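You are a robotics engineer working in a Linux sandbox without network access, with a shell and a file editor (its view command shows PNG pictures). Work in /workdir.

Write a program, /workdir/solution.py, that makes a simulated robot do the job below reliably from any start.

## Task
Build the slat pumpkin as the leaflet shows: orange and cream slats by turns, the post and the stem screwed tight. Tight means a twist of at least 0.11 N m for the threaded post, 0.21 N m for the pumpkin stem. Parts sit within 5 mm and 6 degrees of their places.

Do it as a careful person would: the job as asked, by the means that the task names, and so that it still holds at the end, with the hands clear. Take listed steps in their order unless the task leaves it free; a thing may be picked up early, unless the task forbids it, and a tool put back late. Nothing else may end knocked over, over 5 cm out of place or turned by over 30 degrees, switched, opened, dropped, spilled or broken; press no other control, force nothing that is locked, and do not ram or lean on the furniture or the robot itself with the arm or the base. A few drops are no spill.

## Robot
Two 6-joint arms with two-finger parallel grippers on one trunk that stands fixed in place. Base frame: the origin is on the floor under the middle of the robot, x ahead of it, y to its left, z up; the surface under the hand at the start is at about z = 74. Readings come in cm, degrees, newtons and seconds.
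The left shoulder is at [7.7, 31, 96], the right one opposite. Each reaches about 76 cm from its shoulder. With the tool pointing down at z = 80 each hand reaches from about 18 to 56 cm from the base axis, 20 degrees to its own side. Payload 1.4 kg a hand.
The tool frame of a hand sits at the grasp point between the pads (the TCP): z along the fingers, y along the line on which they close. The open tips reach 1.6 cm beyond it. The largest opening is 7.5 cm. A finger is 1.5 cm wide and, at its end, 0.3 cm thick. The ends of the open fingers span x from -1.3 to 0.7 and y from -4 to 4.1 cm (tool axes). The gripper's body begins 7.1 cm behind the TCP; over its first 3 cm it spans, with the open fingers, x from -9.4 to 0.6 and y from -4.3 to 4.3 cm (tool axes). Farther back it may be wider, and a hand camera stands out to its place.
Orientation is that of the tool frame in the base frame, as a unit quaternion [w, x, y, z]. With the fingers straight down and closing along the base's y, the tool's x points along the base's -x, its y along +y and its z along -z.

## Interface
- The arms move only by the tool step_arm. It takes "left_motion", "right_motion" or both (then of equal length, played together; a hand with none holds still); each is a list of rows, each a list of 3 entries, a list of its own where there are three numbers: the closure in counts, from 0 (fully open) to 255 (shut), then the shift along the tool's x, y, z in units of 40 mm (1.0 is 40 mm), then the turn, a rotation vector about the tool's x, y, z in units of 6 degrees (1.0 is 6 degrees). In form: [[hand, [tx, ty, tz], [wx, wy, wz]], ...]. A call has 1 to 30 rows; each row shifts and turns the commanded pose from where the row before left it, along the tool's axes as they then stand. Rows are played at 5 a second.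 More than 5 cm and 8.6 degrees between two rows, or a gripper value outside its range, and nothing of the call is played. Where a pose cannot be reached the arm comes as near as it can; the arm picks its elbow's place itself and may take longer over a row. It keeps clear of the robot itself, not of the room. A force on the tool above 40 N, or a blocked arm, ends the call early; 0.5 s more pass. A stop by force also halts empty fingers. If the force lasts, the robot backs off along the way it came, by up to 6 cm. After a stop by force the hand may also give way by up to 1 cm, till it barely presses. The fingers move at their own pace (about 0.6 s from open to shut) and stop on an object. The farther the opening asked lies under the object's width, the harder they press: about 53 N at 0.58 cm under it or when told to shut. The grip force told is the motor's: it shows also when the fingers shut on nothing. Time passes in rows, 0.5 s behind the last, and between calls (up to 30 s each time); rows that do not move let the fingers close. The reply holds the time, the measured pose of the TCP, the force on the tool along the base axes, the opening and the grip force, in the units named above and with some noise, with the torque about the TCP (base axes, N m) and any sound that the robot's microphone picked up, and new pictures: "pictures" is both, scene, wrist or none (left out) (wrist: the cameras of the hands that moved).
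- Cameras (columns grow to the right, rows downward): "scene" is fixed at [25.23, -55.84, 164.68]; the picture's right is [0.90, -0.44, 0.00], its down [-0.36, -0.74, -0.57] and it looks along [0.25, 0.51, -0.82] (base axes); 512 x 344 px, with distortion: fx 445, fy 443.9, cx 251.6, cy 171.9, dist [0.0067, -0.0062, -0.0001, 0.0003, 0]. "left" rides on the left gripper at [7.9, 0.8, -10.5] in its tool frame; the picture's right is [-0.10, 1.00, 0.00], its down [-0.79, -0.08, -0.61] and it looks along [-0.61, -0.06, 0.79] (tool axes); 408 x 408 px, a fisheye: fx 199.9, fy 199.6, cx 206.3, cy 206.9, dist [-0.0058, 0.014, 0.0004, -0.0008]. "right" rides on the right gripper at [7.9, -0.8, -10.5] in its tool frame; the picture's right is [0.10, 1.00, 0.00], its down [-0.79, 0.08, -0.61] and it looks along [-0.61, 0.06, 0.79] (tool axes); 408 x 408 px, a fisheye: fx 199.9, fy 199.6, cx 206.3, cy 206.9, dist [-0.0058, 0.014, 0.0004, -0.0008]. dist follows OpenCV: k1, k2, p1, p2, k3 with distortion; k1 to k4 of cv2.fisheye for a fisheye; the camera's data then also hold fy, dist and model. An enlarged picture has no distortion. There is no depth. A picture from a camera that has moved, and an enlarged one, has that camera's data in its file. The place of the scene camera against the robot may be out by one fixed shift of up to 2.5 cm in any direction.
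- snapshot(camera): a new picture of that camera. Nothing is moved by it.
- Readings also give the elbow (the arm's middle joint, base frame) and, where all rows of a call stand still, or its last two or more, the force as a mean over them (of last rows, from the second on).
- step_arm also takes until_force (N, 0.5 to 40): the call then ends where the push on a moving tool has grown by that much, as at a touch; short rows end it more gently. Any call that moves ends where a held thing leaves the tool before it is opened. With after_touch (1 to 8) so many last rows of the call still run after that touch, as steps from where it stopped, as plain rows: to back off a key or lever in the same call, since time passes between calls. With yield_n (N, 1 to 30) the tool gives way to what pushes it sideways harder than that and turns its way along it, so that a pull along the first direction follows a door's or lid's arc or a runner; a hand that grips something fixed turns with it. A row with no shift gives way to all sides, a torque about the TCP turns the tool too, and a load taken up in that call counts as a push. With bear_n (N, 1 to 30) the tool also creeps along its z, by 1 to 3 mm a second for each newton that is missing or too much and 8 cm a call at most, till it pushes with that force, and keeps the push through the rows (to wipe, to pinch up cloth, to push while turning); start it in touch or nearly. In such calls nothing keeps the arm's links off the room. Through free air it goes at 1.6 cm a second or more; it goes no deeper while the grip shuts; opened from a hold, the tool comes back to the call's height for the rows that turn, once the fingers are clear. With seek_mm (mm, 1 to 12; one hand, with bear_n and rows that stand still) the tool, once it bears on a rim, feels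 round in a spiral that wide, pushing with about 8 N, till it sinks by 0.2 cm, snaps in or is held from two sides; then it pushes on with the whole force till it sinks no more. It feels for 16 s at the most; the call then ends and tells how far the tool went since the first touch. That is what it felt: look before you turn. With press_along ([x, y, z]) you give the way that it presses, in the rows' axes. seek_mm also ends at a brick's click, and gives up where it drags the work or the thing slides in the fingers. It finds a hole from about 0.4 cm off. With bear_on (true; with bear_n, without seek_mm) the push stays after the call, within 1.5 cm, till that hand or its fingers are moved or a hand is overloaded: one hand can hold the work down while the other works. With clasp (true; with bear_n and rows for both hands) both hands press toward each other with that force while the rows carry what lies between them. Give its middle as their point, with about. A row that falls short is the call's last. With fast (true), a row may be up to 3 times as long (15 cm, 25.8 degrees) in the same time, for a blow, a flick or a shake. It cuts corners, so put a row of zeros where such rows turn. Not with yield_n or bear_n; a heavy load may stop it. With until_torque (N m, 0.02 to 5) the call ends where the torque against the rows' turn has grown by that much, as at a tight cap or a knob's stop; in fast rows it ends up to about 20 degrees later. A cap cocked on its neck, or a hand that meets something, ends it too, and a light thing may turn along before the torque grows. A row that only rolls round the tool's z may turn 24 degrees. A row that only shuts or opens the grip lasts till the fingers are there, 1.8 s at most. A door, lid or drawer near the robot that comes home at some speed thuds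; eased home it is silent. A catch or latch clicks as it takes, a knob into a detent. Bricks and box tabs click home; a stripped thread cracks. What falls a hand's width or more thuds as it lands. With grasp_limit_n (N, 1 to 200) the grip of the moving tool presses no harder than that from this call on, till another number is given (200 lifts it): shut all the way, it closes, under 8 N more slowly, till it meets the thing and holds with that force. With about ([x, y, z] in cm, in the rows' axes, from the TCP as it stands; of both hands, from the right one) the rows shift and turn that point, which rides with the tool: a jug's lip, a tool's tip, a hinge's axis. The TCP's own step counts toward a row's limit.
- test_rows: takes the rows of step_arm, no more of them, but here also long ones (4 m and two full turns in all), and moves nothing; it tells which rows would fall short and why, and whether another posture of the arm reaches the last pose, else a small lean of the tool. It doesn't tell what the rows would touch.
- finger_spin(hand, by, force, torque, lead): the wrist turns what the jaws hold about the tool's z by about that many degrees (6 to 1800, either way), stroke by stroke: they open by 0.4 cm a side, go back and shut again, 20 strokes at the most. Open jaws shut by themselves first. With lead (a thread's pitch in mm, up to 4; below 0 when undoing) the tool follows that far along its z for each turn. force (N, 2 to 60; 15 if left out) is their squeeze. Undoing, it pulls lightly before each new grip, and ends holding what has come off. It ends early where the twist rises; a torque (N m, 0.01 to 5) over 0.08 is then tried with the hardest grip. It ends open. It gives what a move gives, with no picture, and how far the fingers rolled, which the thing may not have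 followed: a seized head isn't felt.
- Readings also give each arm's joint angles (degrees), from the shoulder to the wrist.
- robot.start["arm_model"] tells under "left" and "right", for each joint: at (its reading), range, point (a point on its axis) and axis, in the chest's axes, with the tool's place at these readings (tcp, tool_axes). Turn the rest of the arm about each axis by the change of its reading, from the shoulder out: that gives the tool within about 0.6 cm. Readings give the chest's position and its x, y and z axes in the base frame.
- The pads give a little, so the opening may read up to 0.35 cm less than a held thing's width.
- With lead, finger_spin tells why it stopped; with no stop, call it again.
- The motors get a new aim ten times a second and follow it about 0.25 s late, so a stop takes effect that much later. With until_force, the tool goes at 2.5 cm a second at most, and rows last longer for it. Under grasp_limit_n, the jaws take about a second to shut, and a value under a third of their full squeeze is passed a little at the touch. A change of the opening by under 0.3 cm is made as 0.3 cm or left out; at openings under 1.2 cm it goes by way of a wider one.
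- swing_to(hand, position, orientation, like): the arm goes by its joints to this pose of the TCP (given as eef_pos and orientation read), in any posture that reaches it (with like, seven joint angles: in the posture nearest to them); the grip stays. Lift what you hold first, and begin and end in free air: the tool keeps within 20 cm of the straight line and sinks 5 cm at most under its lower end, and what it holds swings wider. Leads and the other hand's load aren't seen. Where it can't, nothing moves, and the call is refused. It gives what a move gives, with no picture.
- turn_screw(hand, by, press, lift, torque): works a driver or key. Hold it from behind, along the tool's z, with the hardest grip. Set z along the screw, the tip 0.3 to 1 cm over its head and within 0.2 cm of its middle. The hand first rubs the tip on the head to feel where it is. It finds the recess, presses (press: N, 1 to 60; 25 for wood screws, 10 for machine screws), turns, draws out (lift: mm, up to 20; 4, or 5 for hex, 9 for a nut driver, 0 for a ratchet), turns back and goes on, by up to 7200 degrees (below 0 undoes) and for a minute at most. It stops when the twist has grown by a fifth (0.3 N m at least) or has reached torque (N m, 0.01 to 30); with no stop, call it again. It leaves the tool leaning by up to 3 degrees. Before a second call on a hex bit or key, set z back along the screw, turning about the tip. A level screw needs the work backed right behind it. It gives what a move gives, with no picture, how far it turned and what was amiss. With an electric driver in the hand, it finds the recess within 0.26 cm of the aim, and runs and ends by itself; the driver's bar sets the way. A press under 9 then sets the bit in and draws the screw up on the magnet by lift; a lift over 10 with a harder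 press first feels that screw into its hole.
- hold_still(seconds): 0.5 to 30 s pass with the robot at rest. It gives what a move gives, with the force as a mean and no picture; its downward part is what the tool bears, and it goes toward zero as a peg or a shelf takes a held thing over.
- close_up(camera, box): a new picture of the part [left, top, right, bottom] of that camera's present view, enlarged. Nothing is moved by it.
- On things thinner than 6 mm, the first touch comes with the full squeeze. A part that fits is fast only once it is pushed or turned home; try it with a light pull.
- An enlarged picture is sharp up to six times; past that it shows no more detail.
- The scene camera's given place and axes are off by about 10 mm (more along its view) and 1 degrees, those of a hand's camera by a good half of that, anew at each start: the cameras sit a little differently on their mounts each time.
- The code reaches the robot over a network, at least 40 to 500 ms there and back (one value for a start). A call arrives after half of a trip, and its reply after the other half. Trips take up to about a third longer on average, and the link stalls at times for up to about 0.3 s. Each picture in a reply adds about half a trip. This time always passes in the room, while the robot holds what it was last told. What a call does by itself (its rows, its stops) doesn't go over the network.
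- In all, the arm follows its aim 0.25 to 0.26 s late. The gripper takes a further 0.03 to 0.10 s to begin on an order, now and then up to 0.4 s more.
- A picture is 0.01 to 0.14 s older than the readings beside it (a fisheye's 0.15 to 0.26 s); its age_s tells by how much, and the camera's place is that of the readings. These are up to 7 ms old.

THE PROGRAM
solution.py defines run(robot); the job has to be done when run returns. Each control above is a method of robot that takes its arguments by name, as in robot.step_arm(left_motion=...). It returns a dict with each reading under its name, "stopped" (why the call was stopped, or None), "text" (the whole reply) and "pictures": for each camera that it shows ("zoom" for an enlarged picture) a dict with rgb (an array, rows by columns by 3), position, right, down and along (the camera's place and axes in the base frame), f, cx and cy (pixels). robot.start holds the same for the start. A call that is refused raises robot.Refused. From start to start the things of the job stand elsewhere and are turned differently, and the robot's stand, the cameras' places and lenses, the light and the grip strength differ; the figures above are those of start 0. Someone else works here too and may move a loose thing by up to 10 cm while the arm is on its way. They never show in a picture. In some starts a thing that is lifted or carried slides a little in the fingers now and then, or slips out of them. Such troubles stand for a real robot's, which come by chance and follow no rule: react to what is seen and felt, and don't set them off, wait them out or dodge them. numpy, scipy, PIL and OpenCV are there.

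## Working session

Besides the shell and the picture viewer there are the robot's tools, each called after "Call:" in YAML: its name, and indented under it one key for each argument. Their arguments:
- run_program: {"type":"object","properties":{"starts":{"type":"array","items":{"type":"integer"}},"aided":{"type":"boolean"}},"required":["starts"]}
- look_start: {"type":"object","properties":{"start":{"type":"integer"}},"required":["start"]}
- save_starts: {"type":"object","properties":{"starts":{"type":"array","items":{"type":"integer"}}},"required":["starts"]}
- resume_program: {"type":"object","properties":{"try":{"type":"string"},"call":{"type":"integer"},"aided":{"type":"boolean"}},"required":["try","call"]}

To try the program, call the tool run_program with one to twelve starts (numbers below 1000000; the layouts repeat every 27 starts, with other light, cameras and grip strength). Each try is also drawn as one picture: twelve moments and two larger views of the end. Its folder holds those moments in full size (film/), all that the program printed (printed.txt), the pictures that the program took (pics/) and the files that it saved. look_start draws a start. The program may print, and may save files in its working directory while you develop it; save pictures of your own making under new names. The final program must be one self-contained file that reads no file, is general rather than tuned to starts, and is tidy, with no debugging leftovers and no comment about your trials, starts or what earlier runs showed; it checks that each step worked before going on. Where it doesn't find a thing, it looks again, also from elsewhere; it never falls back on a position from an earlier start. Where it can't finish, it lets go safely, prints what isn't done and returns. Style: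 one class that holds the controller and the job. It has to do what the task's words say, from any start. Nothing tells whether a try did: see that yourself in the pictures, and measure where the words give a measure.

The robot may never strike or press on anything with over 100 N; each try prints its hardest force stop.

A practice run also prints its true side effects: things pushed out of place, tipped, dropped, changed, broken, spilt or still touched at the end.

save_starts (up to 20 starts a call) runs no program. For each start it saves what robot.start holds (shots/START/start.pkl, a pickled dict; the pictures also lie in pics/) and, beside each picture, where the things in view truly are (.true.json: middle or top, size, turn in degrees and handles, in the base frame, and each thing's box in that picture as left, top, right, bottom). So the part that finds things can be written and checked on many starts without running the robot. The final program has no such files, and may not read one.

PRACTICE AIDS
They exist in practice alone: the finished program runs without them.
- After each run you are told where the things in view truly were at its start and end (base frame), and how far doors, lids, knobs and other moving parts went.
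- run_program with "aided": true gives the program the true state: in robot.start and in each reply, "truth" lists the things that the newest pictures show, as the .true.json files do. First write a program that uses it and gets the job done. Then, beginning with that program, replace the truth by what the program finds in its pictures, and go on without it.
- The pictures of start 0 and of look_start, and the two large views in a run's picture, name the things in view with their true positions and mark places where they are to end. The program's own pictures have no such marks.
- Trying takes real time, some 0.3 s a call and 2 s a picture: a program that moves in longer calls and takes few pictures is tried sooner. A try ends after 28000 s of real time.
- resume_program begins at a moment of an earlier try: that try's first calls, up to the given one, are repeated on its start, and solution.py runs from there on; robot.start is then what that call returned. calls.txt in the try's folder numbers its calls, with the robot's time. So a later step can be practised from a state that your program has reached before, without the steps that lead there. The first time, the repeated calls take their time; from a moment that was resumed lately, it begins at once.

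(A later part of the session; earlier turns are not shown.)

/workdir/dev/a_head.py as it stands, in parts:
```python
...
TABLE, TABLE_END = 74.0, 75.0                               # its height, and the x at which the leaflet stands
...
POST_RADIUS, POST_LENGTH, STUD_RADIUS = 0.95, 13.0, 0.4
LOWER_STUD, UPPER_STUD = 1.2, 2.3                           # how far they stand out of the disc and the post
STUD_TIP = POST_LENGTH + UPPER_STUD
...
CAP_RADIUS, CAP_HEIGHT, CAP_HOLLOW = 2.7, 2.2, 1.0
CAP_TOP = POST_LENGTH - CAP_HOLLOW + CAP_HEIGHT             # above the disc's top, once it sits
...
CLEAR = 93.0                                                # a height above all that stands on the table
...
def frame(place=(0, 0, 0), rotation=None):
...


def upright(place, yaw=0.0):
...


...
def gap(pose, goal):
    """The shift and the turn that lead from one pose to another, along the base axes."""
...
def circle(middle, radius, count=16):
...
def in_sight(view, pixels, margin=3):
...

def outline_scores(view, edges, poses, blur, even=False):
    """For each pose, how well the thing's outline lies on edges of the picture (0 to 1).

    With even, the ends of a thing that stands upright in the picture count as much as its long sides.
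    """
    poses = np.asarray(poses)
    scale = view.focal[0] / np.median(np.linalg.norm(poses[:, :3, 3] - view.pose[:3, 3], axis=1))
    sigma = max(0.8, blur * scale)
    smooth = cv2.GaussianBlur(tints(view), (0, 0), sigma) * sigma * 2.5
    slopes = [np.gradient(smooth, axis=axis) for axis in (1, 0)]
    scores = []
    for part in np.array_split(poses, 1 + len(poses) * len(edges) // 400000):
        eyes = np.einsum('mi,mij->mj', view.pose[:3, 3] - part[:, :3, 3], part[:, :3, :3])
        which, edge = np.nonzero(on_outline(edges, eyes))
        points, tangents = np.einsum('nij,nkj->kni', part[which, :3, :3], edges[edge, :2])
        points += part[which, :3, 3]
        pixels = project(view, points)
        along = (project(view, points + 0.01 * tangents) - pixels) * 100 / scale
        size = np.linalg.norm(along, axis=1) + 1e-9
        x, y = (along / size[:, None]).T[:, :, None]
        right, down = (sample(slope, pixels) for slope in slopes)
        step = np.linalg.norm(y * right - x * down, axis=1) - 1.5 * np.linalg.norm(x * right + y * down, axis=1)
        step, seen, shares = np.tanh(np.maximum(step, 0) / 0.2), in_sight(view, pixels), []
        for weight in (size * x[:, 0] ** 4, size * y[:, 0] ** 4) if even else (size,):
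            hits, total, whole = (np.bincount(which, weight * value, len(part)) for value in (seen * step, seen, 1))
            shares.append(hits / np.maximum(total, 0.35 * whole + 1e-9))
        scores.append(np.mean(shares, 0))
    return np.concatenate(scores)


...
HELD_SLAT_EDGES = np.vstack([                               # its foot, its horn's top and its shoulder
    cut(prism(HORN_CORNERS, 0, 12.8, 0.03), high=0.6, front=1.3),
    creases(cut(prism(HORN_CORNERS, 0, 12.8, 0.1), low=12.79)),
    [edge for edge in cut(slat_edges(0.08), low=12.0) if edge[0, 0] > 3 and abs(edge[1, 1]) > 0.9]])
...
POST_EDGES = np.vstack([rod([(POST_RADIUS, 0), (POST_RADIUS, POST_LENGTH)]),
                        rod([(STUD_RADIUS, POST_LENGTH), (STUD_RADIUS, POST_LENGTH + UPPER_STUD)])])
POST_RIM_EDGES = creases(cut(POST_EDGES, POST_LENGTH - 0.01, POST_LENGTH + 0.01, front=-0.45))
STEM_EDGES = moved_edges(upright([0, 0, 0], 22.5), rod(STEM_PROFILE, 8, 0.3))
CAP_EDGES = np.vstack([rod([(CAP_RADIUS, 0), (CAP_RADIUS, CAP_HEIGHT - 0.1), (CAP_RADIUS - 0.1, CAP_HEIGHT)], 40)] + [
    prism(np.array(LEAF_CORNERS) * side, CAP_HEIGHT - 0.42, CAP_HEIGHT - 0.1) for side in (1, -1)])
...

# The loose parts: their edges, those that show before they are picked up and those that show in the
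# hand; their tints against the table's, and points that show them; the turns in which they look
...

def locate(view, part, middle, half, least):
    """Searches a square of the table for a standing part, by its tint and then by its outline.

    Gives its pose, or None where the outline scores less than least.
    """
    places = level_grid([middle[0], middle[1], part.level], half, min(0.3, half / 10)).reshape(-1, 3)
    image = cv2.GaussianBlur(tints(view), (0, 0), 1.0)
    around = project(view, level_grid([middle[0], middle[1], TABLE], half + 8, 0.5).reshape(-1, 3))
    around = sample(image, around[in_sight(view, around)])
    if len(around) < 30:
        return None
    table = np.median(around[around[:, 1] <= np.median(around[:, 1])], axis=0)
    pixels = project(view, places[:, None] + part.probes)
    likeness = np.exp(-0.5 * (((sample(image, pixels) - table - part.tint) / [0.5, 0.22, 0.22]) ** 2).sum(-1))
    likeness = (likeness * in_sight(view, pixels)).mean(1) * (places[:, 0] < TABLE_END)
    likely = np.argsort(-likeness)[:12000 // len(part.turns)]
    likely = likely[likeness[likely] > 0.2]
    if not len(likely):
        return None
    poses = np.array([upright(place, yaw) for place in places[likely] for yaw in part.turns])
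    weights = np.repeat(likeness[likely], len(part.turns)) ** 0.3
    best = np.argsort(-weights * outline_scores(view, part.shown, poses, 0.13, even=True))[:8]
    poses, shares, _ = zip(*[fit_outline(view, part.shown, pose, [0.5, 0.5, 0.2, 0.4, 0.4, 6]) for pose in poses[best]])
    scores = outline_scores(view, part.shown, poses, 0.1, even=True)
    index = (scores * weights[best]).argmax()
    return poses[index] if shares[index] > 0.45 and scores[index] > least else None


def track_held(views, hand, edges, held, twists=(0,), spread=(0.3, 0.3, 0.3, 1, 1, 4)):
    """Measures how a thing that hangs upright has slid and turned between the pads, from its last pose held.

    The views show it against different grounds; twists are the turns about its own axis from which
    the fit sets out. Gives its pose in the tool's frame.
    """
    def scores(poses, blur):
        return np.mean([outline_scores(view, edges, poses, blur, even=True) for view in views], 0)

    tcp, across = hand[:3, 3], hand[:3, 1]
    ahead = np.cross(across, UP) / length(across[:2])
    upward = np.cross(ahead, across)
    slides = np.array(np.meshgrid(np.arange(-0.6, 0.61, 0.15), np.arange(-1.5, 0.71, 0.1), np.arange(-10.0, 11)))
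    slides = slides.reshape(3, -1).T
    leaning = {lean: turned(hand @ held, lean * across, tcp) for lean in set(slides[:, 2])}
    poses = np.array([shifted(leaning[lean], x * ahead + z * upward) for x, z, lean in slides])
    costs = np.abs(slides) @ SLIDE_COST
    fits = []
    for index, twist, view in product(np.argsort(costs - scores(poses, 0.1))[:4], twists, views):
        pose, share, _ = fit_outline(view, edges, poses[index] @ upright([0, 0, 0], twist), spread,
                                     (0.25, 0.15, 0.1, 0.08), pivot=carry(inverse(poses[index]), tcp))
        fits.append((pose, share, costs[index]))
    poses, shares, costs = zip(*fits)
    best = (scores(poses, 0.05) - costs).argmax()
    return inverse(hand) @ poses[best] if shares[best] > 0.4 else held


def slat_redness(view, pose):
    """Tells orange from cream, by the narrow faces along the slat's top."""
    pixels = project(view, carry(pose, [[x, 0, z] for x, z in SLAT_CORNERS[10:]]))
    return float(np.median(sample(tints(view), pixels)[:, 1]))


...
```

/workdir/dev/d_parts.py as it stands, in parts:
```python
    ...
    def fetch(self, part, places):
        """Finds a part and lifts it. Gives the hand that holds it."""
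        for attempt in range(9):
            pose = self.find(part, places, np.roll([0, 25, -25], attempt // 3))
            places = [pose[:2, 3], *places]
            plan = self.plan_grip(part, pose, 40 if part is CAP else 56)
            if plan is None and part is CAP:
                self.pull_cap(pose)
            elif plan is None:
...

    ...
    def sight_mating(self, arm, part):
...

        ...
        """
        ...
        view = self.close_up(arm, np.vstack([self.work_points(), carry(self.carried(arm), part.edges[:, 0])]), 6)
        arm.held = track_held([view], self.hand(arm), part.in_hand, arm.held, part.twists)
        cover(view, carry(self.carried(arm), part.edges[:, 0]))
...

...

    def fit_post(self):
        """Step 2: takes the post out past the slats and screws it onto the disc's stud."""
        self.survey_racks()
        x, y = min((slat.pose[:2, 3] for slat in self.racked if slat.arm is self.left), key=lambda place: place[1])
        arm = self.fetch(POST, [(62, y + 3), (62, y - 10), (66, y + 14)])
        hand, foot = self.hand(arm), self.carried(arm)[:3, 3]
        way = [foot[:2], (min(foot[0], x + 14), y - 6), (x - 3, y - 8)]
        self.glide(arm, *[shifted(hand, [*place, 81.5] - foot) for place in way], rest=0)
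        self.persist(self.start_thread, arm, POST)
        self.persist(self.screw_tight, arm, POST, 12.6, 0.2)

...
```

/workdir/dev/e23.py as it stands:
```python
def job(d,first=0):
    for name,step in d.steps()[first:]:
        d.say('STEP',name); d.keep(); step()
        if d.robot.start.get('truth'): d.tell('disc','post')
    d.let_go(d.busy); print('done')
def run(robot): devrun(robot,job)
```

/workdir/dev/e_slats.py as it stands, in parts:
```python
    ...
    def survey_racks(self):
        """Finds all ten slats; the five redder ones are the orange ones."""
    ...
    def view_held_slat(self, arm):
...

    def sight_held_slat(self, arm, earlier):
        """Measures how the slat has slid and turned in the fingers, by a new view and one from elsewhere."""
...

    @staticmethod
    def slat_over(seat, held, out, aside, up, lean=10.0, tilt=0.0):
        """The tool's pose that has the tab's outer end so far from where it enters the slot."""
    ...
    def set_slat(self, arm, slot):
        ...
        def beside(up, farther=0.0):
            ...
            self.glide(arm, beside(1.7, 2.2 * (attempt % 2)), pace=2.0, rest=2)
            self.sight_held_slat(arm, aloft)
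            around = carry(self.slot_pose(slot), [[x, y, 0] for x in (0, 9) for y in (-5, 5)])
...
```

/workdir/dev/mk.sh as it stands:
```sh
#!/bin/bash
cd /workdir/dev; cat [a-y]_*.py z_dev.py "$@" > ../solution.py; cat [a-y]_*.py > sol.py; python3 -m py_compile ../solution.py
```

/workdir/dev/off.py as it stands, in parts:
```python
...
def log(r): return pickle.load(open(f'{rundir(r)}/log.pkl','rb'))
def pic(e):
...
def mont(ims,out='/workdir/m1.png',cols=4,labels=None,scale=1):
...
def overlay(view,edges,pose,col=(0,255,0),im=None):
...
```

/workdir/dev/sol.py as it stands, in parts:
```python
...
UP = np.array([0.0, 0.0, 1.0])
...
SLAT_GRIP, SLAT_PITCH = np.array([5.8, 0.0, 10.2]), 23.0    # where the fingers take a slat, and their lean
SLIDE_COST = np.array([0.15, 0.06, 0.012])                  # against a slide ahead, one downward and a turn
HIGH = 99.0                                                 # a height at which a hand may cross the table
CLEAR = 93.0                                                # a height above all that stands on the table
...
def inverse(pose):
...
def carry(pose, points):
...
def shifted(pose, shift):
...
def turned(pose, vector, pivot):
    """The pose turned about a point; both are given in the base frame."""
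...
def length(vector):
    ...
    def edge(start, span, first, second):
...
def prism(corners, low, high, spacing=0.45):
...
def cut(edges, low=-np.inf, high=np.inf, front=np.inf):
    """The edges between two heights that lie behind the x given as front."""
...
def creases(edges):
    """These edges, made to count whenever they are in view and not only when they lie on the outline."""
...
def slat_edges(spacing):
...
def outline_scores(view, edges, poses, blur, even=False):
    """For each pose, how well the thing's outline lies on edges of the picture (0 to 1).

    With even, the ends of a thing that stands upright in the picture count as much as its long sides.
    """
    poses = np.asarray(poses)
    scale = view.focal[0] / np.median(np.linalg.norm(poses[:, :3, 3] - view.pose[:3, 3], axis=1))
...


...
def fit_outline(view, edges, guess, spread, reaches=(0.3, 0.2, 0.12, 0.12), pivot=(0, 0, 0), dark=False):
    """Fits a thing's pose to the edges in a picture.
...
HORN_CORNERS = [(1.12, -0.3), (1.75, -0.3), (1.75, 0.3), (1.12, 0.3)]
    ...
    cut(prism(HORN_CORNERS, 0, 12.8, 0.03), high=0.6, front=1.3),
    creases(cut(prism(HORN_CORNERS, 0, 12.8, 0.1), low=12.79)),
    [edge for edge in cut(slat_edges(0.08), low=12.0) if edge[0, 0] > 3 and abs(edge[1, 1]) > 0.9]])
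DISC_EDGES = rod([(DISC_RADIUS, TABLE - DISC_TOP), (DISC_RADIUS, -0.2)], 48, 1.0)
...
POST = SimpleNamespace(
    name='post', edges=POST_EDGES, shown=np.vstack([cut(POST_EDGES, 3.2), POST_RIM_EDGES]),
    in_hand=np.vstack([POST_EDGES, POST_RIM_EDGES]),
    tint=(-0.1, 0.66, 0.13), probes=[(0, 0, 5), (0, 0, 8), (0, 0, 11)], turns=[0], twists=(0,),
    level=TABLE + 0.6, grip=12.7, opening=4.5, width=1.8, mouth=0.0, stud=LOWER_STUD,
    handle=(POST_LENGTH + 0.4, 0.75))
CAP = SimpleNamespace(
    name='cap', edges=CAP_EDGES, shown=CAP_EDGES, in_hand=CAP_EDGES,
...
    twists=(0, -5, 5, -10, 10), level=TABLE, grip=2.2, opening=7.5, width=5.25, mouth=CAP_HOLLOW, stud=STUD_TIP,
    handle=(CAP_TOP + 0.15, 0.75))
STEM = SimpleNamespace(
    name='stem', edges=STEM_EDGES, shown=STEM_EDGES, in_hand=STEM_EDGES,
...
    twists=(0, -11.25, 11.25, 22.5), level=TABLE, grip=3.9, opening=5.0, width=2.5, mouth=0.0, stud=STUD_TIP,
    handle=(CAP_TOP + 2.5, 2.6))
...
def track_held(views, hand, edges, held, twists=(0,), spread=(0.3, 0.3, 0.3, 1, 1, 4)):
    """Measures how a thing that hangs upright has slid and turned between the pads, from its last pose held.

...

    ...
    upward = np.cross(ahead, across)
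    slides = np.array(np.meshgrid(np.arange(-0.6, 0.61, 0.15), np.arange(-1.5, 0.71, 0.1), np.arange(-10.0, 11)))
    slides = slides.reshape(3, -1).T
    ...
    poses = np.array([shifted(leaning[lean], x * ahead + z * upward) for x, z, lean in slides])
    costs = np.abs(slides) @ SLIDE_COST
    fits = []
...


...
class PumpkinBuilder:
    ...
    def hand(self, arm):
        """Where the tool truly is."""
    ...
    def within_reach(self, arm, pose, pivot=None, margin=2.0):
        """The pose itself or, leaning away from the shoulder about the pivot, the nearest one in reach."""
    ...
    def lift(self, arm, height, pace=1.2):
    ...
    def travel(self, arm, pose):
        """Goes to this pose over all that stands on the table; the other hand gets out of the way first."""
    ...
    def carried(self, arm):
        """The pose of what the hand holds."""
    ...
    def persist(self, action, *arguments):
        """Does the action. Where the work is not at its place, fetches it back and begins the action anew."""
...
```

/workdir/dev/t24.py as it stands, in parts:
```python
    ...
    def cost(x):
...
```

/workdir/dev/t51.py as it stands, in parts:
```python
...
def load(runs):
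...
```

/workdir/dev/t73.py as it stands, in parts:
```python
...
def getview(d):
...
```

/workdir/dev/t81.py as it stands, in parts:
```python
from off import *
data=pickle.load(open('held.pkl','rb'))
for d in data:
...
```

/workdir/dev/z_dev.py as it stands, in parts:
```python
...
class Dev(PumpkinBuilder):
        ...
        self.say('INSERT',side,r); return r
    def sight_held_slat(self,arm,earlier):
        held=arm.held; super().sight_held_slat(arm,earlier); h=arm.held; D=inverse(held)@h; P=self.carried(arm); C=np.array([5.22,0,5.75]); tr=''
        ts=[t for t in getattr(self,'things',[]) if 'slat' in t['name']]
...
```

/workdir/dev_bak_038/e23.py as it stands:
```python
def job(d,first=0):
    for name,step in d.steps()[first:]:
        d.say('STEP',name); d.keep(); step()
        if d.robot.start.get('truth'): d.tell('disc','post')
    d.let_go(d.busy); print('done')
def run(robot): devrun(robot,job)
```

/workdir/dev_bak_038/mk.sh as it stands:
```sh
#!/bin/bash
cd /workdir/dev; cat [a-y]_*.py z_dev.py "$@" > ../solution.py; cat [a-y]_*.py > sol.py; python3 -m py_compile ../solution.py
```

```bash
cd /workdir/dev && cat > t82.py <<'E'
from off import *
from multiprocessing import Pool
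data=pickle.load(open('held.pkl','rb'))
# always track from the grip's pose
last=None
for i,d in enumerate(data):
    if i and data[i-1]['r']==d['r'] and np.allclose(inverse(data[i-1]['e']['arms'][data[i-1]['e']['kw']['camera']]['hand'])@data[i-1]['P'],d['h0'],atol=1e-3): d['hg']=data[i-1]['hg']
    else: d['hg']=d['h0']
def E(sh,horn): return np.vstack([cut(prism(HORN_CORNERS, 0, 12.8, 0.03), high=0.6, front=1.3),creases(cut(prism(HORN_CORNERS, 0, 12.8, horn), low=12.79)),
    [edge for edge in cut(slat_edges(sh), low=12.0) if edge[0, 0] > 3 and abs(edge[1, 1]) > 0.9]])
def track(views,hand,edges,held,cost,spread=[0.15, 0.15, 0.2, 0.6, 1, 0.2]):
    def scores(poses, blur): return np.mean([outline_scores(view, edges, poses, blur, even=True) for view in views], 0)
    tcp, across = hand[:3, 3], hand[:3, 1]
    ahead = np.cross(across, UP) / length(across[:2]); upward = np.cross(ahead, across)
    slides = np.array(np.meshgrid(np.arange(-0.45, 0.46, 0.15), np.arange(-2.2, 0.51, 0.1), np.arange(-14.0, 8))).reshape(3, -1).T
    leaning = {lean: turned(hand @ held, lean * across, tcp) for lean in set(slides[:, 2])}
    poses = np.array([shifted(leaning[lean], x * ahead + z * upward) for x, z, lean in slides])
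    costs = np.maximum(slides,0)@cost[0]+np.maximum(-slides,0)@cost[1]
    fits = []
    for index, view in product(np.argsort(costs - scores(poses, 0.1))[:4], views):
        pose, share, _ = fit_outline(view, edges, poses[index], spread,(0.25, 0.15, 0.1, 0.08), pivot=carry(inverse(poses[index]), tcp))
        fits.append((pose, share, costs[index]))
    poses, shares, costs = zip(*fits)
    s=scores(poses, 0.05); best = (s - costs).argmax()
    return poses[best],shares[best],s[best]
V={'a':(E(0.08,0.1),np.array([[0.15,0.06,0.012],[0.15,0.06,0.012]])),
   'b':(E(0.08,0.1),np.array([[0.25,0.1,0.012],[0.2,0.025,0.004]])),
   'c':(E(0.04,0.1),np.array([[0.25,0.1,0.012],[0.2,0.025,0.004]])),
   'd':(E(0.04,0.06),np.array([[0.25,0.1,0.012],[0.2,0.025,0.004]]))}
def job(a):
    k,i=a; d=data[i]
    v=pic(d['e']); v0=pic(d['e0']); v0.pose=v.pose; hand=d['e']['arms'][d['e']['kw']['camera']]['hand']
    P,sh,s=track([v0,v],hand,V[k][0],d['hg'],V[k][1])
    T=carry(inverse(P),d['t']['centre'])-[5.22,0,5.75]
    return np.r_[T[0],T[2],d['t']['tilt']-np.degrees(np.arccos(P[2,2])),sh,s]
for k in sys.argv[1]:
    with Pool(2) as p: R=np.array(p.map(job,[(k,i) for i in range(len(data))]))
    key=np.array([d['r']+d['e']['kw']['camera'] for d in data])
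    Z=R.copy()
    for u in set(key): Z[key==u,:3]-=np.median(R[key==u,:3],0)
    print(k,'rms',np.sqrt((Z[:,:3]**2).mean(0)),'score min',np.sort(R[:,4])[:5],'share',np.sort(R[:,3])[:5])
    for d,z in zip(data,Z):
        if abs(z[0])>0.45 or abs(z[1])>0.35 or abs(z[2])>3: print('  ',d['r'],d['n'],z)
E
time python3 t82.py abcd
```

```text
a rms [0.17 0.14 0.73] score min [0.15 0.16 0.24 0.28 0.3 ] share [0.   0.   0.   0.62 0.68]
   035_start16 558 [-0.77  0.06  0.91  0.71  0.55]
   035_start3 508 [-0.3   0.25  4.02  0.62  0.28]
   037_start41 271 [-0.47 -0.09  0.74  0.92  0.73]
   037_start42 480 [-0.29  0.37 -2.96  0.85  0.44]
   038_start45 623 [ 0.08 -1.19 -6.4   0.68  0.48]
   038_start49 461 [-0.57  0.37  0.66  0.82  0.5 ]
   038_start62 318 [0.54 0.25 0.02 0.9  0.77]
   038_start62 468 [0.04 0.37 0.77 0.82 0.45]
   038_start65 580 [-0.49 -0.12  0.11  0.88  0.56]
b rms [0.16 0.12 0.64] score min [0.16 0.17 0.25 0.28 0.3 ] share [0.   0.   0.   0.6  0.62]
   035_start16 558 [-0.77  0.05  0.91  0.71  0.55]
   035_start3 508 [-0.3   0.25  4.02  0.62  0.28]
   037_start41 271 [-0.47 -0.09  0.74  0.92  0.73]
   037_start42 377 [-0.15  0.47  0.    0.77  0.68]
   038_start37 623 [0.   0.58 0.   0.78 0.59]
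   038_start48 457 [-0.21  0.16  3.38  0.72  0.52]
   038_start49 461 [-0.57  0.37  0.66  0.82  0.5 ]
   038_start62 318 [0.54 0.25 0.05 0.91 0.77]
   038_start62 468 [0.13 0.27 3.79 0.7  0.45]
   038_start65 580 [-0.49 -0.12  0.11  0.88  0.56]
c rms [0.17 0.11 0.77] score min [0.16 0.18 0.26 0.3  0.31] share [0.   0.   0.   0.   0.53]
   035_start16 521 [-0.57  0.    0.37  0.75  0.56]
   035_start16 558 [-0.77  0.09  0.89  0.72  0.57]
   035_start3 508 [-0.3   0.25  3.75  0.65  0.3 ]
   037_start41 271 [-0.47 -0.09  0.74  0.93  0.74]
   038_start45 474 [-0.16  0.1   6.    0.71  0.53]
   038_start48 457 [-0.21  0.17  3.34  0.74  0.55]
   038_start49 461 [-0.57  0.38  0.63  0.85  0.53]
   038_start59 496 [0.   0.22 3.02 0.61 0.49]
   038_start62 318 [0.53 0.26 0.   0.91 0.78]
   038_start62 468 [-0.11  0.37  4.33  0.53  0.52]
   038_start65 580 [-0.5  -0.12  0.11  0.89  0.58]
Still running in the background as job /tmp/bash_jobs.1000/3a0541f2ff48 (pid 9706).
```

```bash
cd /workdir/dev && kill -- -$(cat /tmp/bash_jobs.1000/3a0541f2ff48/pid) 2>/dev/null; python3 - <<'E'
s=open('a_head.py').read()
s=s.replace("def outline_scores(view, edges, poses, blur, even=False):","def outline_scores(view, edges, poses, blur, even=False, contrast=0.2):").replace("np.maximum(step, 0) / 0.2)","np.maximum(step, 0) / contrast)")
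open('a_head.py','w').write(s)
s=open('t82.py').read()
s=s.replace("def track(views,hand,edges,held,cost,","def track(views,hand,edges,held,cost,con=0.2,b0=0.1,").replace("blur, even=True)","blur, even=True,contrast=con)").replace("scores(poses, 0.1))","scores(poses, b0))")
s=s.replace("def job(a):","""B=np.array([[0.25,0.1,0.012],[0.2,0.025,0.004]]); M=np.array([[0.25,0.1,0.012],[0.2,0.04,0.007]])
V.update(e=(E(0.08,0.1),M,0.07),f=(E(0.06,0.06),M,0.07,0.07),g=(E(0.06,0.06),M,0.04,0.07))
def job(a):""").replace("d['hg'],V[k][1])","d['hg'],*V[k][1:])")
s=s.replace("for k in sys.argv[1]:","""def slid(d):
    hand=d['e']['arms'][d['e']['kw']['camera']]['hand']; P0=hand@d['hg']; return length(gap(P0,d['P'])[:3])>0.3
hard={('035_start3',508),('037_start42',377),('038_start37',623),('038_start48',457),('038_start62',468),('038_start45',474),('038_start59',496),('038_start45',623),('038_start45',657)}
MED={}
for d in data:
    T=carry(inverse(d['P']),d['t']['centre'])-[5.22,0,5.75]; MED.setdefault(d['r']+d['e']['kw']['camera'],[]).append([T[0],T[2],d['t']['tilt']-np.degrees(np.arccos(d['P'][2,2]))])
data=[d for i,d in enumerate(data) if slid(d) or (d['r'],d['n']) in hard or i%5==0]; print(len(data))
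for k in sys.argv[1]:""").replace("np.median(R[key==u,:3],0)","np.median(MED[u],0)")
open('t82.py','w').write(s)
E
./mk.sh e23.py; time OMP_NUM_THREADS=1 OPENBLAS_NUM_THREADS=1 python3 t82.py efg
```

```text
81
e rms [0.17 0.18 0.56] score min [0.25 0.28 0.33 0.34 0.38] share [0.   0.77 0.77 0.78 0.78]
   035_start16 558 [-0.51  0.05 -0.09  1.    0.71]
   038_start37 623 [-0.11  0.61  0.12  0.78  0.75]
   038_start45 583 [-0.17  0.45  1.18  0.82  0.75]
   038_start62 468 [ 0.15  0.82 -0.62  0.77  0.63]
f rms [0.18 0.17 0.7 ] score min [0.28 0.29 0.32 0.33 0.35] share [0.   0.   0.61 0.69 0.69]
   035_start16 558 [-0.73  0.07  0.88  0.73  0.74]
   038_start37 623 [-0.1   0.6   0.16  0.74  0.73]
   038_start45 657 [ 0.29 -0.81 -4.2   0.61  0.59]
   038_start51 635 [-0.02  0.47  0.97  0.74  0.72]
g rms [0.17 0.17 0.57] score min [0.33 0.33 0.36 0.37 0.37] share [0.   0.66 0.69 0.69 0.7 ]
   035_start16 558 [-0.46 -0.05  0.18  0.82  0.77]
   037_start47 521 [-0.23  0.61  0.45  0.89  0.72]
   038_start37 623 [-0.1   0.6   0.16  0.74  0.76]
   038_start48 605 [-0.13  0.47  0.83  0.66  0.72]
   038_start51 635 [-0.02  0.47  0.97  0.74  0.75]
real	1m38.498s
user	2m51.103s
sys	0m7.447s
```

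```bash
cd /workdir/dev && sed -n '1,/^def job/p' t82.py | head -n -1 > t83.py && cat >> t83.py <<'E'
ims=[];lab=[]
for key in [('038_start37',623),('038_start62',468),('038_start51',635),('038_start45',583),('037_start47',521),('038_start45',657)]:
    d=[d for d in data if (d['r'],d['n'])==key][0]
    v=pic(d['e']); v0=pic(d['e0']); v0.pose=v.pose; hand=d['e']['arms'][d['e']['kw']['camera']]['hand']
    P,sh,s=track([v0,v],hand,V['g'][0],d['hg'],*V['g'][1:])
    im=overlay(v0,V['a'][0][::2],P); ims.append(im[:,100:300]); lab.append(key[1])
    im=overlay(v,V['a'][0][::2],d['P'],(255,0,0)); ims.append(im[:,100:300]); lab.append(key[1])
mont(ims,cols=6,scale=1.5,labels=lab)
E
python3 t83.py
```

```text
(no output)
```

View /workdir/m1.png

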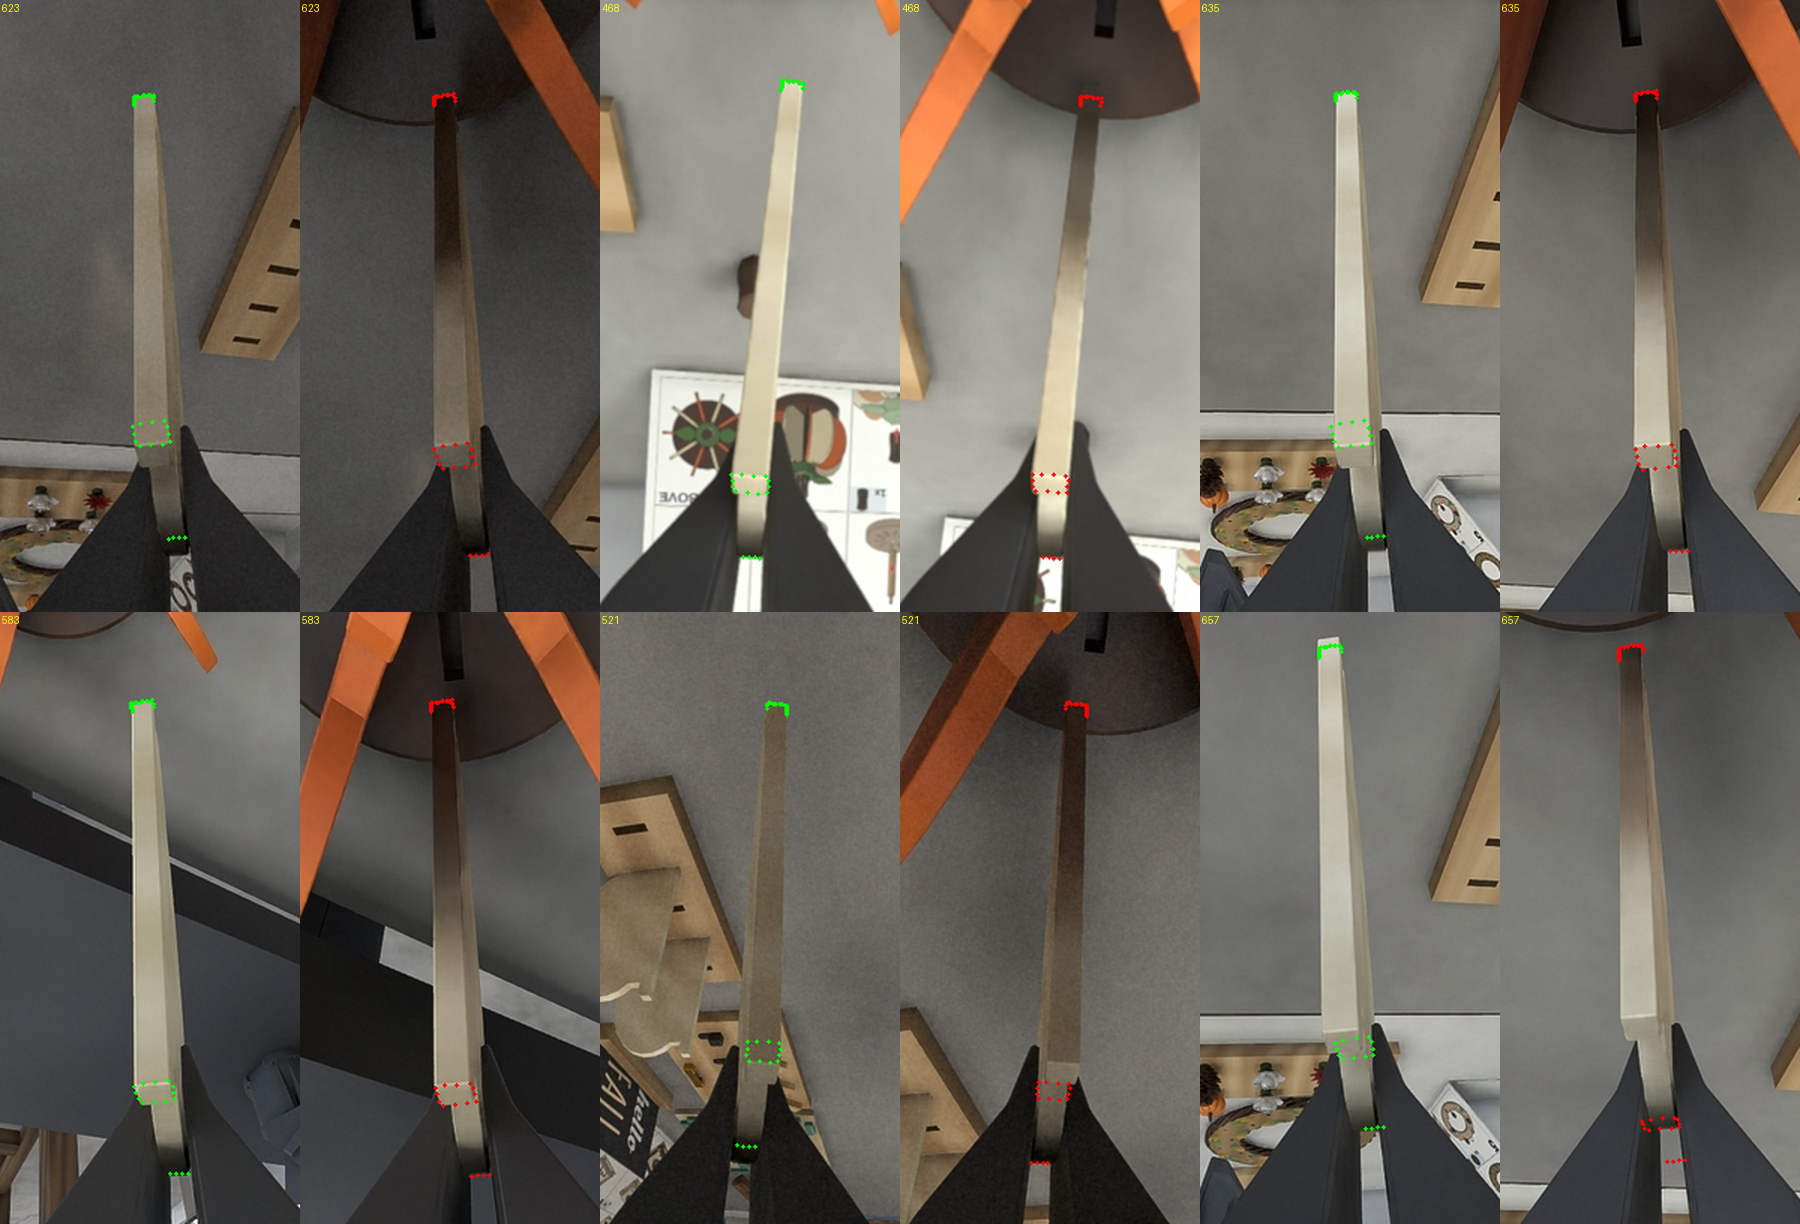

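```bash
cd /workdir/dev && python3 - <<'E'
s=open('a_head.py').read()
s=s.replace("even=False, contrast=0.2):","even=False, contrasts=(0.2,)):").replace("step, seen, shares = np.tanh(np.maximum(step, 0) / contrast), in_sight(view, pixels), []","step, seen, shares = np.tanh(np.maximum(step, 0)[:, None] / contrasts).mean(1), in_sight(view, pixels), []")
open('a_head.py','w').write(s)
s=open('t82.py').read()
s=s.replace("contrast=con","contrasts=con").replace("con=0.2,","con=(0.2,),")
s=s.replace("V.update(e=(E(0.08,0.1),M,0.07),f=(E(0.06,0.06),M,0.07,0.07),g=(E(0.06,0.06),M,0.04,0.07))","V.update(e=(E(0.05,0.06),M,(0.05,0.4)),f=(E(0.05,0.06),M,(0.05,0.4),0.07),g=(E(0.04,0.04),M,(0.04,0.5),0.07),h=(E(0.04,0.04),M,(0.04,0.15,0.6),0.06))")
s=s.replace("hard={","hard={('038_start45',583),('038_start51',635),('038_start48',605),")
open('t82.py','w').write(s)
E
./mk.sh e23.py; time OMP_NUM_THREADS=1 OPENBLAS_NUM_THREADS=1 python3 t82.py efgh
```

```text
81
e rms [0.19 0.12 0.6 ] score min [0.21 0.22 0.28 0.28 0.28] share [0.   0.7  0.7  0.74 0.76]
   035_start16 558 [-0.75  0.08  0.9   0.76  0.59]
   037_start42 480 [-0.29  0.38 -3.04  0.88  0.53]
f rms [0.18 0.12 0.64] score min [0.21 0.22 0.28 0.28 0.28] share [0.   0.7  0.7  0.72 0.74]
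   035_start16 558 [-0.75  0.08  0.9   0.76  0.59]
g rms [0.18 0.12 0.56] score min [0.21 0.24 0.26 0.27 0.3 ] share [0.63 0.67 0.72 0.72 0.73]
   035_start16 558 [-0.5   0.03 -0.03  1.    0.59]
   038_start49 461 [-0.49  0.35  0.4   0.73  0.51]
h rms [0.18 0.13 0.72] score min [0.2  0.23 0.27 0.27 0.29] share [0.63 0.67 0.71 0.72 0.72]
   035_start16 558 [-0.5   0.03 -0.03  1.    0.6 ]
   037_start42 480 [-0.31  0.39 -3.14  0.74  0.52]
   038_start49 461 [-0.49  0.35  0.4   0.73  0.53]
real	2m54.928s
user	4m47.770s
sys	0m10.982s
```

```bash
cd /workdir/dev && cp sol.py sol_old.py && python3 - <<'E'
s=open('a_head.py').read()
s=s.replace("""SLIDE_COST = np.array([0.15, 0.06, 0.012])                  # against a slide ahead, one downward and a turn
""","""SLIDE_COSTS = [(0.25, 0.1, 0.012), (-0.2, -0.04, -0.007)]   # for slides in the hand: ahead, up and a turn, and back
""")
s=s.replace("""        return np.mean([outline_scores(view, edges, poses, blur, even=True) for view in views], 0)""","""        return np.mean([outline_scores(view, edges, poses, blur, True, (0.04, 0.5)) for view in views], 0)""")
s=s.replace("np.arange(-0.6, 0.61, 0.15), np.arange(-1.5, 0.71, 0.1), np.arange(-10.0, 11))","np.arange(-0.45, 0.46, 0.15), np.arange(-2.2, 0.71, 0.1), np.arange(-13.0, 11))")
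s=s.replace("costs = np.abs(slides) @ SLIDE_COST","costs = (slides[:, None] * SLIDE_COSTS).max(1).sum(1)")
s=s.replace("np.argsort(costs - scores(poses, 0.1))[:4]","np.argsort(costs - scores(poses, 0.07))[:4]")
s=s.replace("prism(HORN_CORNERS, 0, 12.8, 0.1), low=12.79","prism(HORN_CORNERS, 0, 12.8, 0.04), low=12.79").replace("cut(slat_edges(0.08), low=12.0)","cut(slat_edges(0.04), low=12.0)")
s=s.replace("""    With even, the ends of a thing that stands upright in the picture count as much as its long sides.
""","""    With even, the ends of a thing that stands upright in the picture count as much as its long sides.
    An edge counts in full once it is clearly stronger than each of the contrasts.
""")
open('a_head.py','w').write(s)
E
./mk.sh e23.py; cat > t84.py <<'E'
from off import *
import os
data=[]
for d in sorted(glob.glob('/workdir/runs/03[5-9]_start*')+glob.glob('/workdir/runs/04*_start*')):
    r=os.path.basename(d)
    if not os.path.exists(d+'/log.pkl'): continue
    L=log(r)
    for i,e in enumerate(L):
        for part in (POST,CAP,STEM):
          if 'fit2' in e and e['fit2'][0].shape==part.in_hand.shape and np.allclose(e['fit2'][0],part.in_hand,atol=0.01):
            ts=[t for t in e['reply'].get('truth') or L[i-1]['reply'].get('truth') or [] if part.name in t['name']]
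            w=[x['reply'] for x in L[:i] if 'left_width' in x['reply']][-1][e['kw']['camera']+'_width']
            if ts: data.append(dict(r=r,n=e['n'],part=part.name,e={k:e[k] for k in('pics','kw','arms')},h0=e['held0'],P=e['fit2'][1],t=ts[0],width=w))
pickle.dump(data,open('held2.pkl','wb')); print(len(data))
E
python3 t84.py; cat > t85.py <<'E'
from t73 import *
from multiprocessing import Pool
data=pickle.load(open('held2.pkl','rb'))
def job(d):
    part=P[d['part']]; v=getview(d); hand=d['e']['arms'][d['e']['kw']['camera']]['hand']
    import time; t=time.process_time()
    N=hand@track_held([v],hand,part.in_hand,d['h0'],part.twists); t=time.process_time()-t
    C=[0,0,part.edges[:,0,2].max()/2]
    f=lambda Q: np.r_[carry(Q,C)-d['t']['centre'],np.degrees(np.arccos(Q[2,2]))]
    return N[:3,3]-d['P'][:3,3],f(d['P']),f(N),(hand@d['h0'])[:3,3]-N[:3,3],t
with Pool(2) as p: R=p.map(job,data)
print(len(data),'time',np.mean([r[4] for r in R]))
for d,r in zip(data,R):
    if length(r[0])>0.15 or length(r[3])>0.6: print(d['r'],d['n'],d['part'],'diff',r[0],'old',r[1],'new',r[2],d['t']['tilt'],'slid',r[3])
E
time OMP_NUM_THREADS=1 OPENBLAS_NUM_THREADS=1 python3 t85.py | head -50
```

```text
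233
233 time 0.7047133631373395
035_start26 84 post diff [-0.02 -0.    0.04] old [-0.09  0.19  0.    1.09] new [-0.24  0.17  0.04  2.07] 1 slid [-0.64  0.03  0.43]
037_start27 695 stem diff [0.21 0.01 0.02] old [0.17 0.11 0.11 0.85] new [0.02 0.1  0.1  8.35] 1 slid [-0.75  0.11 -0.  ]
037_start38 680 stem diff [-0.16  0.08 -0.  ] old [-0.1   0.02  0.14  2.17] new [-0.29  0.1   0.13  1.32] 2 slid [-0.51 -0.15  0.13]
038_start49 84 post diff [ 0. -0. -0.] old [-0.6  -0.16  0.19  3.19] new [-0.6  -0.16  0.19  3.19] 1 slid [-0.9  -0.08  0.39]
038_start52 743 stem diff [ 0.28 -0.01 -0.05] old [0.32 0.23 0.09 0.76] new [0.32 0.23 0.02 7.07] 0 slid [-0.68  0.04  0.04]
038_start65 691 stem diff [0. 0. 0.] old [ 0.18 -0.17  0.17  2.09] new [ 0.18 -0.17  0.17  2.09] 3 slid [-0.69 -0.04  0.03]
real	1m29.851s
user	2m38.812s
sys	0m7.136s
```

```bash
cd /workdir/dev && python3 - <<'E'
s=open('a_head.py').read()
s=s.replace("""SLIDE_COSTS = [(0.25, 0.1, 0.012), (-0.2, -0.04, -0.007)]   # for slides in the hand: ahead, up and a turn, and back
""","")
old=s[s.index("def track_held("):s.index("def slat_redness(")]
new='''def track_held(views, hand, part, held):
    """Measures how a part that hangs upright has slid and turned between the pads, from an earlier pose held.

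    The views show it against different grounds. Gives its pose in the tool's frame.
    """
    def scores(poses, blur):
        return np.mean([outline_scores(view, part.in_hand, poses, blur, True, part.contrasts) for view in views], 0)

    tcp, across = hand[:3, 3], hand[:3, 1]
    ahead = np.cross(across, UP) / length(across[:2])
    upward = np.cross(ahead, across)
    slides = np.array(np.meshgrid(np.arange(-0.6, 0.61, 0.15), np.arange(-2.2, 0.71, 0.1), np.arange(-13.0, 11)))
    slides = slides.reshape(3, -1).T
    leaning = {lean: turned(hand @ held, lean * across, tcp) for lean in set(slides[:, 2])}
    poses = np.array([shifted(leaning[lean], x * ahead + z * upward) for x, z, lean in slides])
    costs = (slides[:, None] * part.slide_costs).max(1).sum(1)
    fits = []
    for index, twist, view in product(np.argsort(costs - scores(poses, 0.08))[:4], part.twists, views):
        pose, share, _ = fit_outline(view, part.in_hand, poses[index] @ upright([0, 0, 0], twist), part.spread,
                                     (0.25, 0.15, 0.1, 0.08), pivot=carry(inverse(poses[index]), tcp))
        fits.append((pose, share, costs[index]))
    poses, shares, costs = zip(*fits)
    best = (scores(poses, 0.05) - costs).argmax()
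    return inverse(hand) @ poses[best] if shares[best] > 0.4 else held


'''
s=s.replace(old,new)
old=s[s.index("# The loose parts:"):s.index("def locate(")]
new='''# How a part is tracked in the hand: the edges that show there and the contrasts that they may have;
# the turns about its own axis that a grip may give it; what speaks against a slide ahead, one upward
# and a turn in the fingers, and against their opposites; how far a fit may move it from there.
SLAT = SimpleNamespace(
    in_hand=HELD_SLAT_EDGES, contrasts=(0.04, 0.5), twists=(0,),
    slide_costs=[(0.25, 0.1, 0.012), (-0.2, -0.04, -0.007)], spread=(0.15, 0.15, 0.2, 0.6, 1, 0.2))
ROUND = dict(
    contrasts=(0.2,), slide_costs=[(0.15, 0.06, 0.012), (-0.15, -0.06, -0.012)], spread=(0.3, 0.3, 0.3, 1, 1, 4))

# Further, for the round parts: their edges and those that show before they are picked up; their
# tints against the table's, and points that show them; the turns in which they look different; the
# height at which they stand; the height of the grip, the fingers' opening for it and their width in
# it; how deep their bore begins; the height of their stud's tip over the disc; the height and width
# at which to lift the work once they are on.
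POST = SimpleNamespace(
    name='post', in_hand=np.vstack([POST_EDGES, POST_RIM_EDGES]), twists=(0,), **ROUND,
    edges=POST_EDGES, shown=np.vstack([cut(POST_EDGES, 3.2), POST_RIM_EDGES]),
    tint=(-0.1, 0.66, 0.13), probes=[(0, 0, 5), (0, 0, 8), (0, 0, 11)], turns=[0],
    level=TABLE + 0.6, grip=12.7, opening=4.5, width=1.8, mouth=0.0, stud=LOWER_STUD,
    handle=(POST_LENGTH + 0.4, 0.75))
CAP = SimpleNamespace(
    name='cap', in_hand=CAP_EDGES, twists=(0, -5, 5, -10, 10), **ROUND, edges=CAP_EDGES, shown=CAP_EDGES,
    tint=(-0.4, 0.14, 0.68), probes=circle([0, 0, CAP_HEIGHT], 1.7, 5), turns=range(0, 180, 6),
    level=TABLE, grip=2.2, opening=7.5, width=5.25, mouth=CAP_HOLLOW, stud=STUD_TIP, handle=(CAP_TOP + 0.15, 0.75))
STEM = SimpleNamespace(
    name='stem', in_hand=STEM_EDGES, twists=(0, -11.25, 11.25, 22.5), **ROUND, edges=STEM_EDGES, shown=STEM_EDGES,
    tint=(-0.72, 0.29, -0.04), probes=[(0, 0, 1), (0, 0, 2.5), (0, 0, 4)], turns=[0, 15, 30],
    level=TABLE, grip=3.9, opening=5.0, width=2.5, mouth=0.0, stud=STUD_TIP, handle=(CAP_TOP + 2.5, 2.6))


'''
s=s.replace(old,new)
open('a_head.py','w').write(s)
s=open('d_parts.py').read()
s=s.replace("track_held([view], self.hand(arm), part.in_hand, arm.held, part.twists)","track_held([view], self.hand(arm), part, arm.held)")
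old=s[s.index("    def fit_post("):s.index("        self.persist(self.start_thread, arm, POST)")]
new='''    def fit_post(self):
        """Step 2: lifts the post over the slats and screws it onto the disc's stud."""
        self.survey_racks()
        y = min(slat.pose[1, 3] for slat in self.racked if slat.arm is self.left)
        arm = self.fetch(POST, [(62, y + 3), (62, y - 10), (66, y + 14)])
        self.lift(arm, CLEAR - 1 - self.carried(arm)[2, 3], pace=0.9)
'''
s=s.replace(old,new)
open('d_parts.py','w').write(s)
s=open('e_slats.py').read()
old=s[s.index("    def sight_held_slat("):s.index("    @staticmethod\n    def slat_over")]
new='''    def sight_held_slat(self, arm, earlier, gripped):
        """Measures how the slat has slid and turned since it was gripped, by a new view and one from elsewhere."""
        view = self.view_held_slat(arm)
        earlier.pose = view.pose
        arm.held = track_held([earlier, view], self.hand(arm), SLAT, gripped)

'''
s=s.replace(old,new)
s=s.replace("self.sight_held_slat(arm, aloft)","self.sight_held_slat(arm, aloft, gripped)")
s=s.replace("""        for attempt in range(9):
            self.travel(arm, self.within_reach(arm, beside(""","""        gripped = arm.held
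        for attempt in range(9):
            self.travel(arm, self.within_reach(arm, beside(""")
open('e_slats.py','w').write(s)
s=open('z_dev.py').read()
s=s.replace("def sight_held_slat(self,arm,earlier):\n        held=arm.held; super().sight_held_slat(arm,earlier);","def sight_held_slat(self,arm,earlier,held):\n        super().sight_held_slat(arm,earlier,held);")
open('z_dev.py','w').write(s)
s=open('t85.py').read()
s=s.replace("track_held([v],hand,part.in_hand,d['h0'],part.twists)","track_held([v],hand,part,d['h0'])")
open('t85.py','w').write(s)
s=open('t82.py').read()
s=s.replace("    P,sh,s=track([v0,v],hand,V[k][0],d['hg'],*V[k][1:])","    P,sh,s=(hand@track_held([v0,v],hand,SLAT,d['hg']),0,0) if k=='z' else track([v0,v],hand,V[k][0],d['hg'],*V[k][1:])")
open('t82.py','w').write(s)
E
./mk.sh e23.py; export OMP_NUM_THREADS=1 OPENBLAS_NUM_THREADS=1; python3 t85.py | head -30; python3 t82.py z
```

```text
233 time 0.8675092294806868
035_start26 84 post diff [ 0.01  0.   -0.03] old [-0.09  0.19  0.    1.09] new [ 0.    0.2  -0.02  0.48] 1 slid [-0.68  0.03  0.5 ]
037_start38 680 stem diff [ 0.02 -0.   -0.  ] old [-0.1   0.02  0.14  2.17] new [-0.09  0.02  0.13  2.08] 2 slid [-0.69 -0.08  0.13]
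038_start49 84 post diff [0. 0. 0.] old [-0.6  -0.16  0.19  3.19] new [-0.6  -0.16  0.19  3.19] 1 slid [-0.9  -0.08  0.39]
038_start65 691 stem diff [0. 0. 0.] old [ 0.18 -0.17  0.17  2.09] new [ 0.18 -0.17  0.17  2.09] 3 slid [-0.69 -0.04  0.03]
81
z rms [0.18 0.13 0.66] score min [0. 0. 0. 0. 0.] share [0. 0. 0. 0. 0.]
   035_start16 558 [-0.5   0.03 -0.03  0.    0.  ]
   037_start42 480 [-0.31  0.39 -3.14  0.    0.  ]
   038_start49 461 [-0.49  0.35  0.4   0.    0.  ]
```

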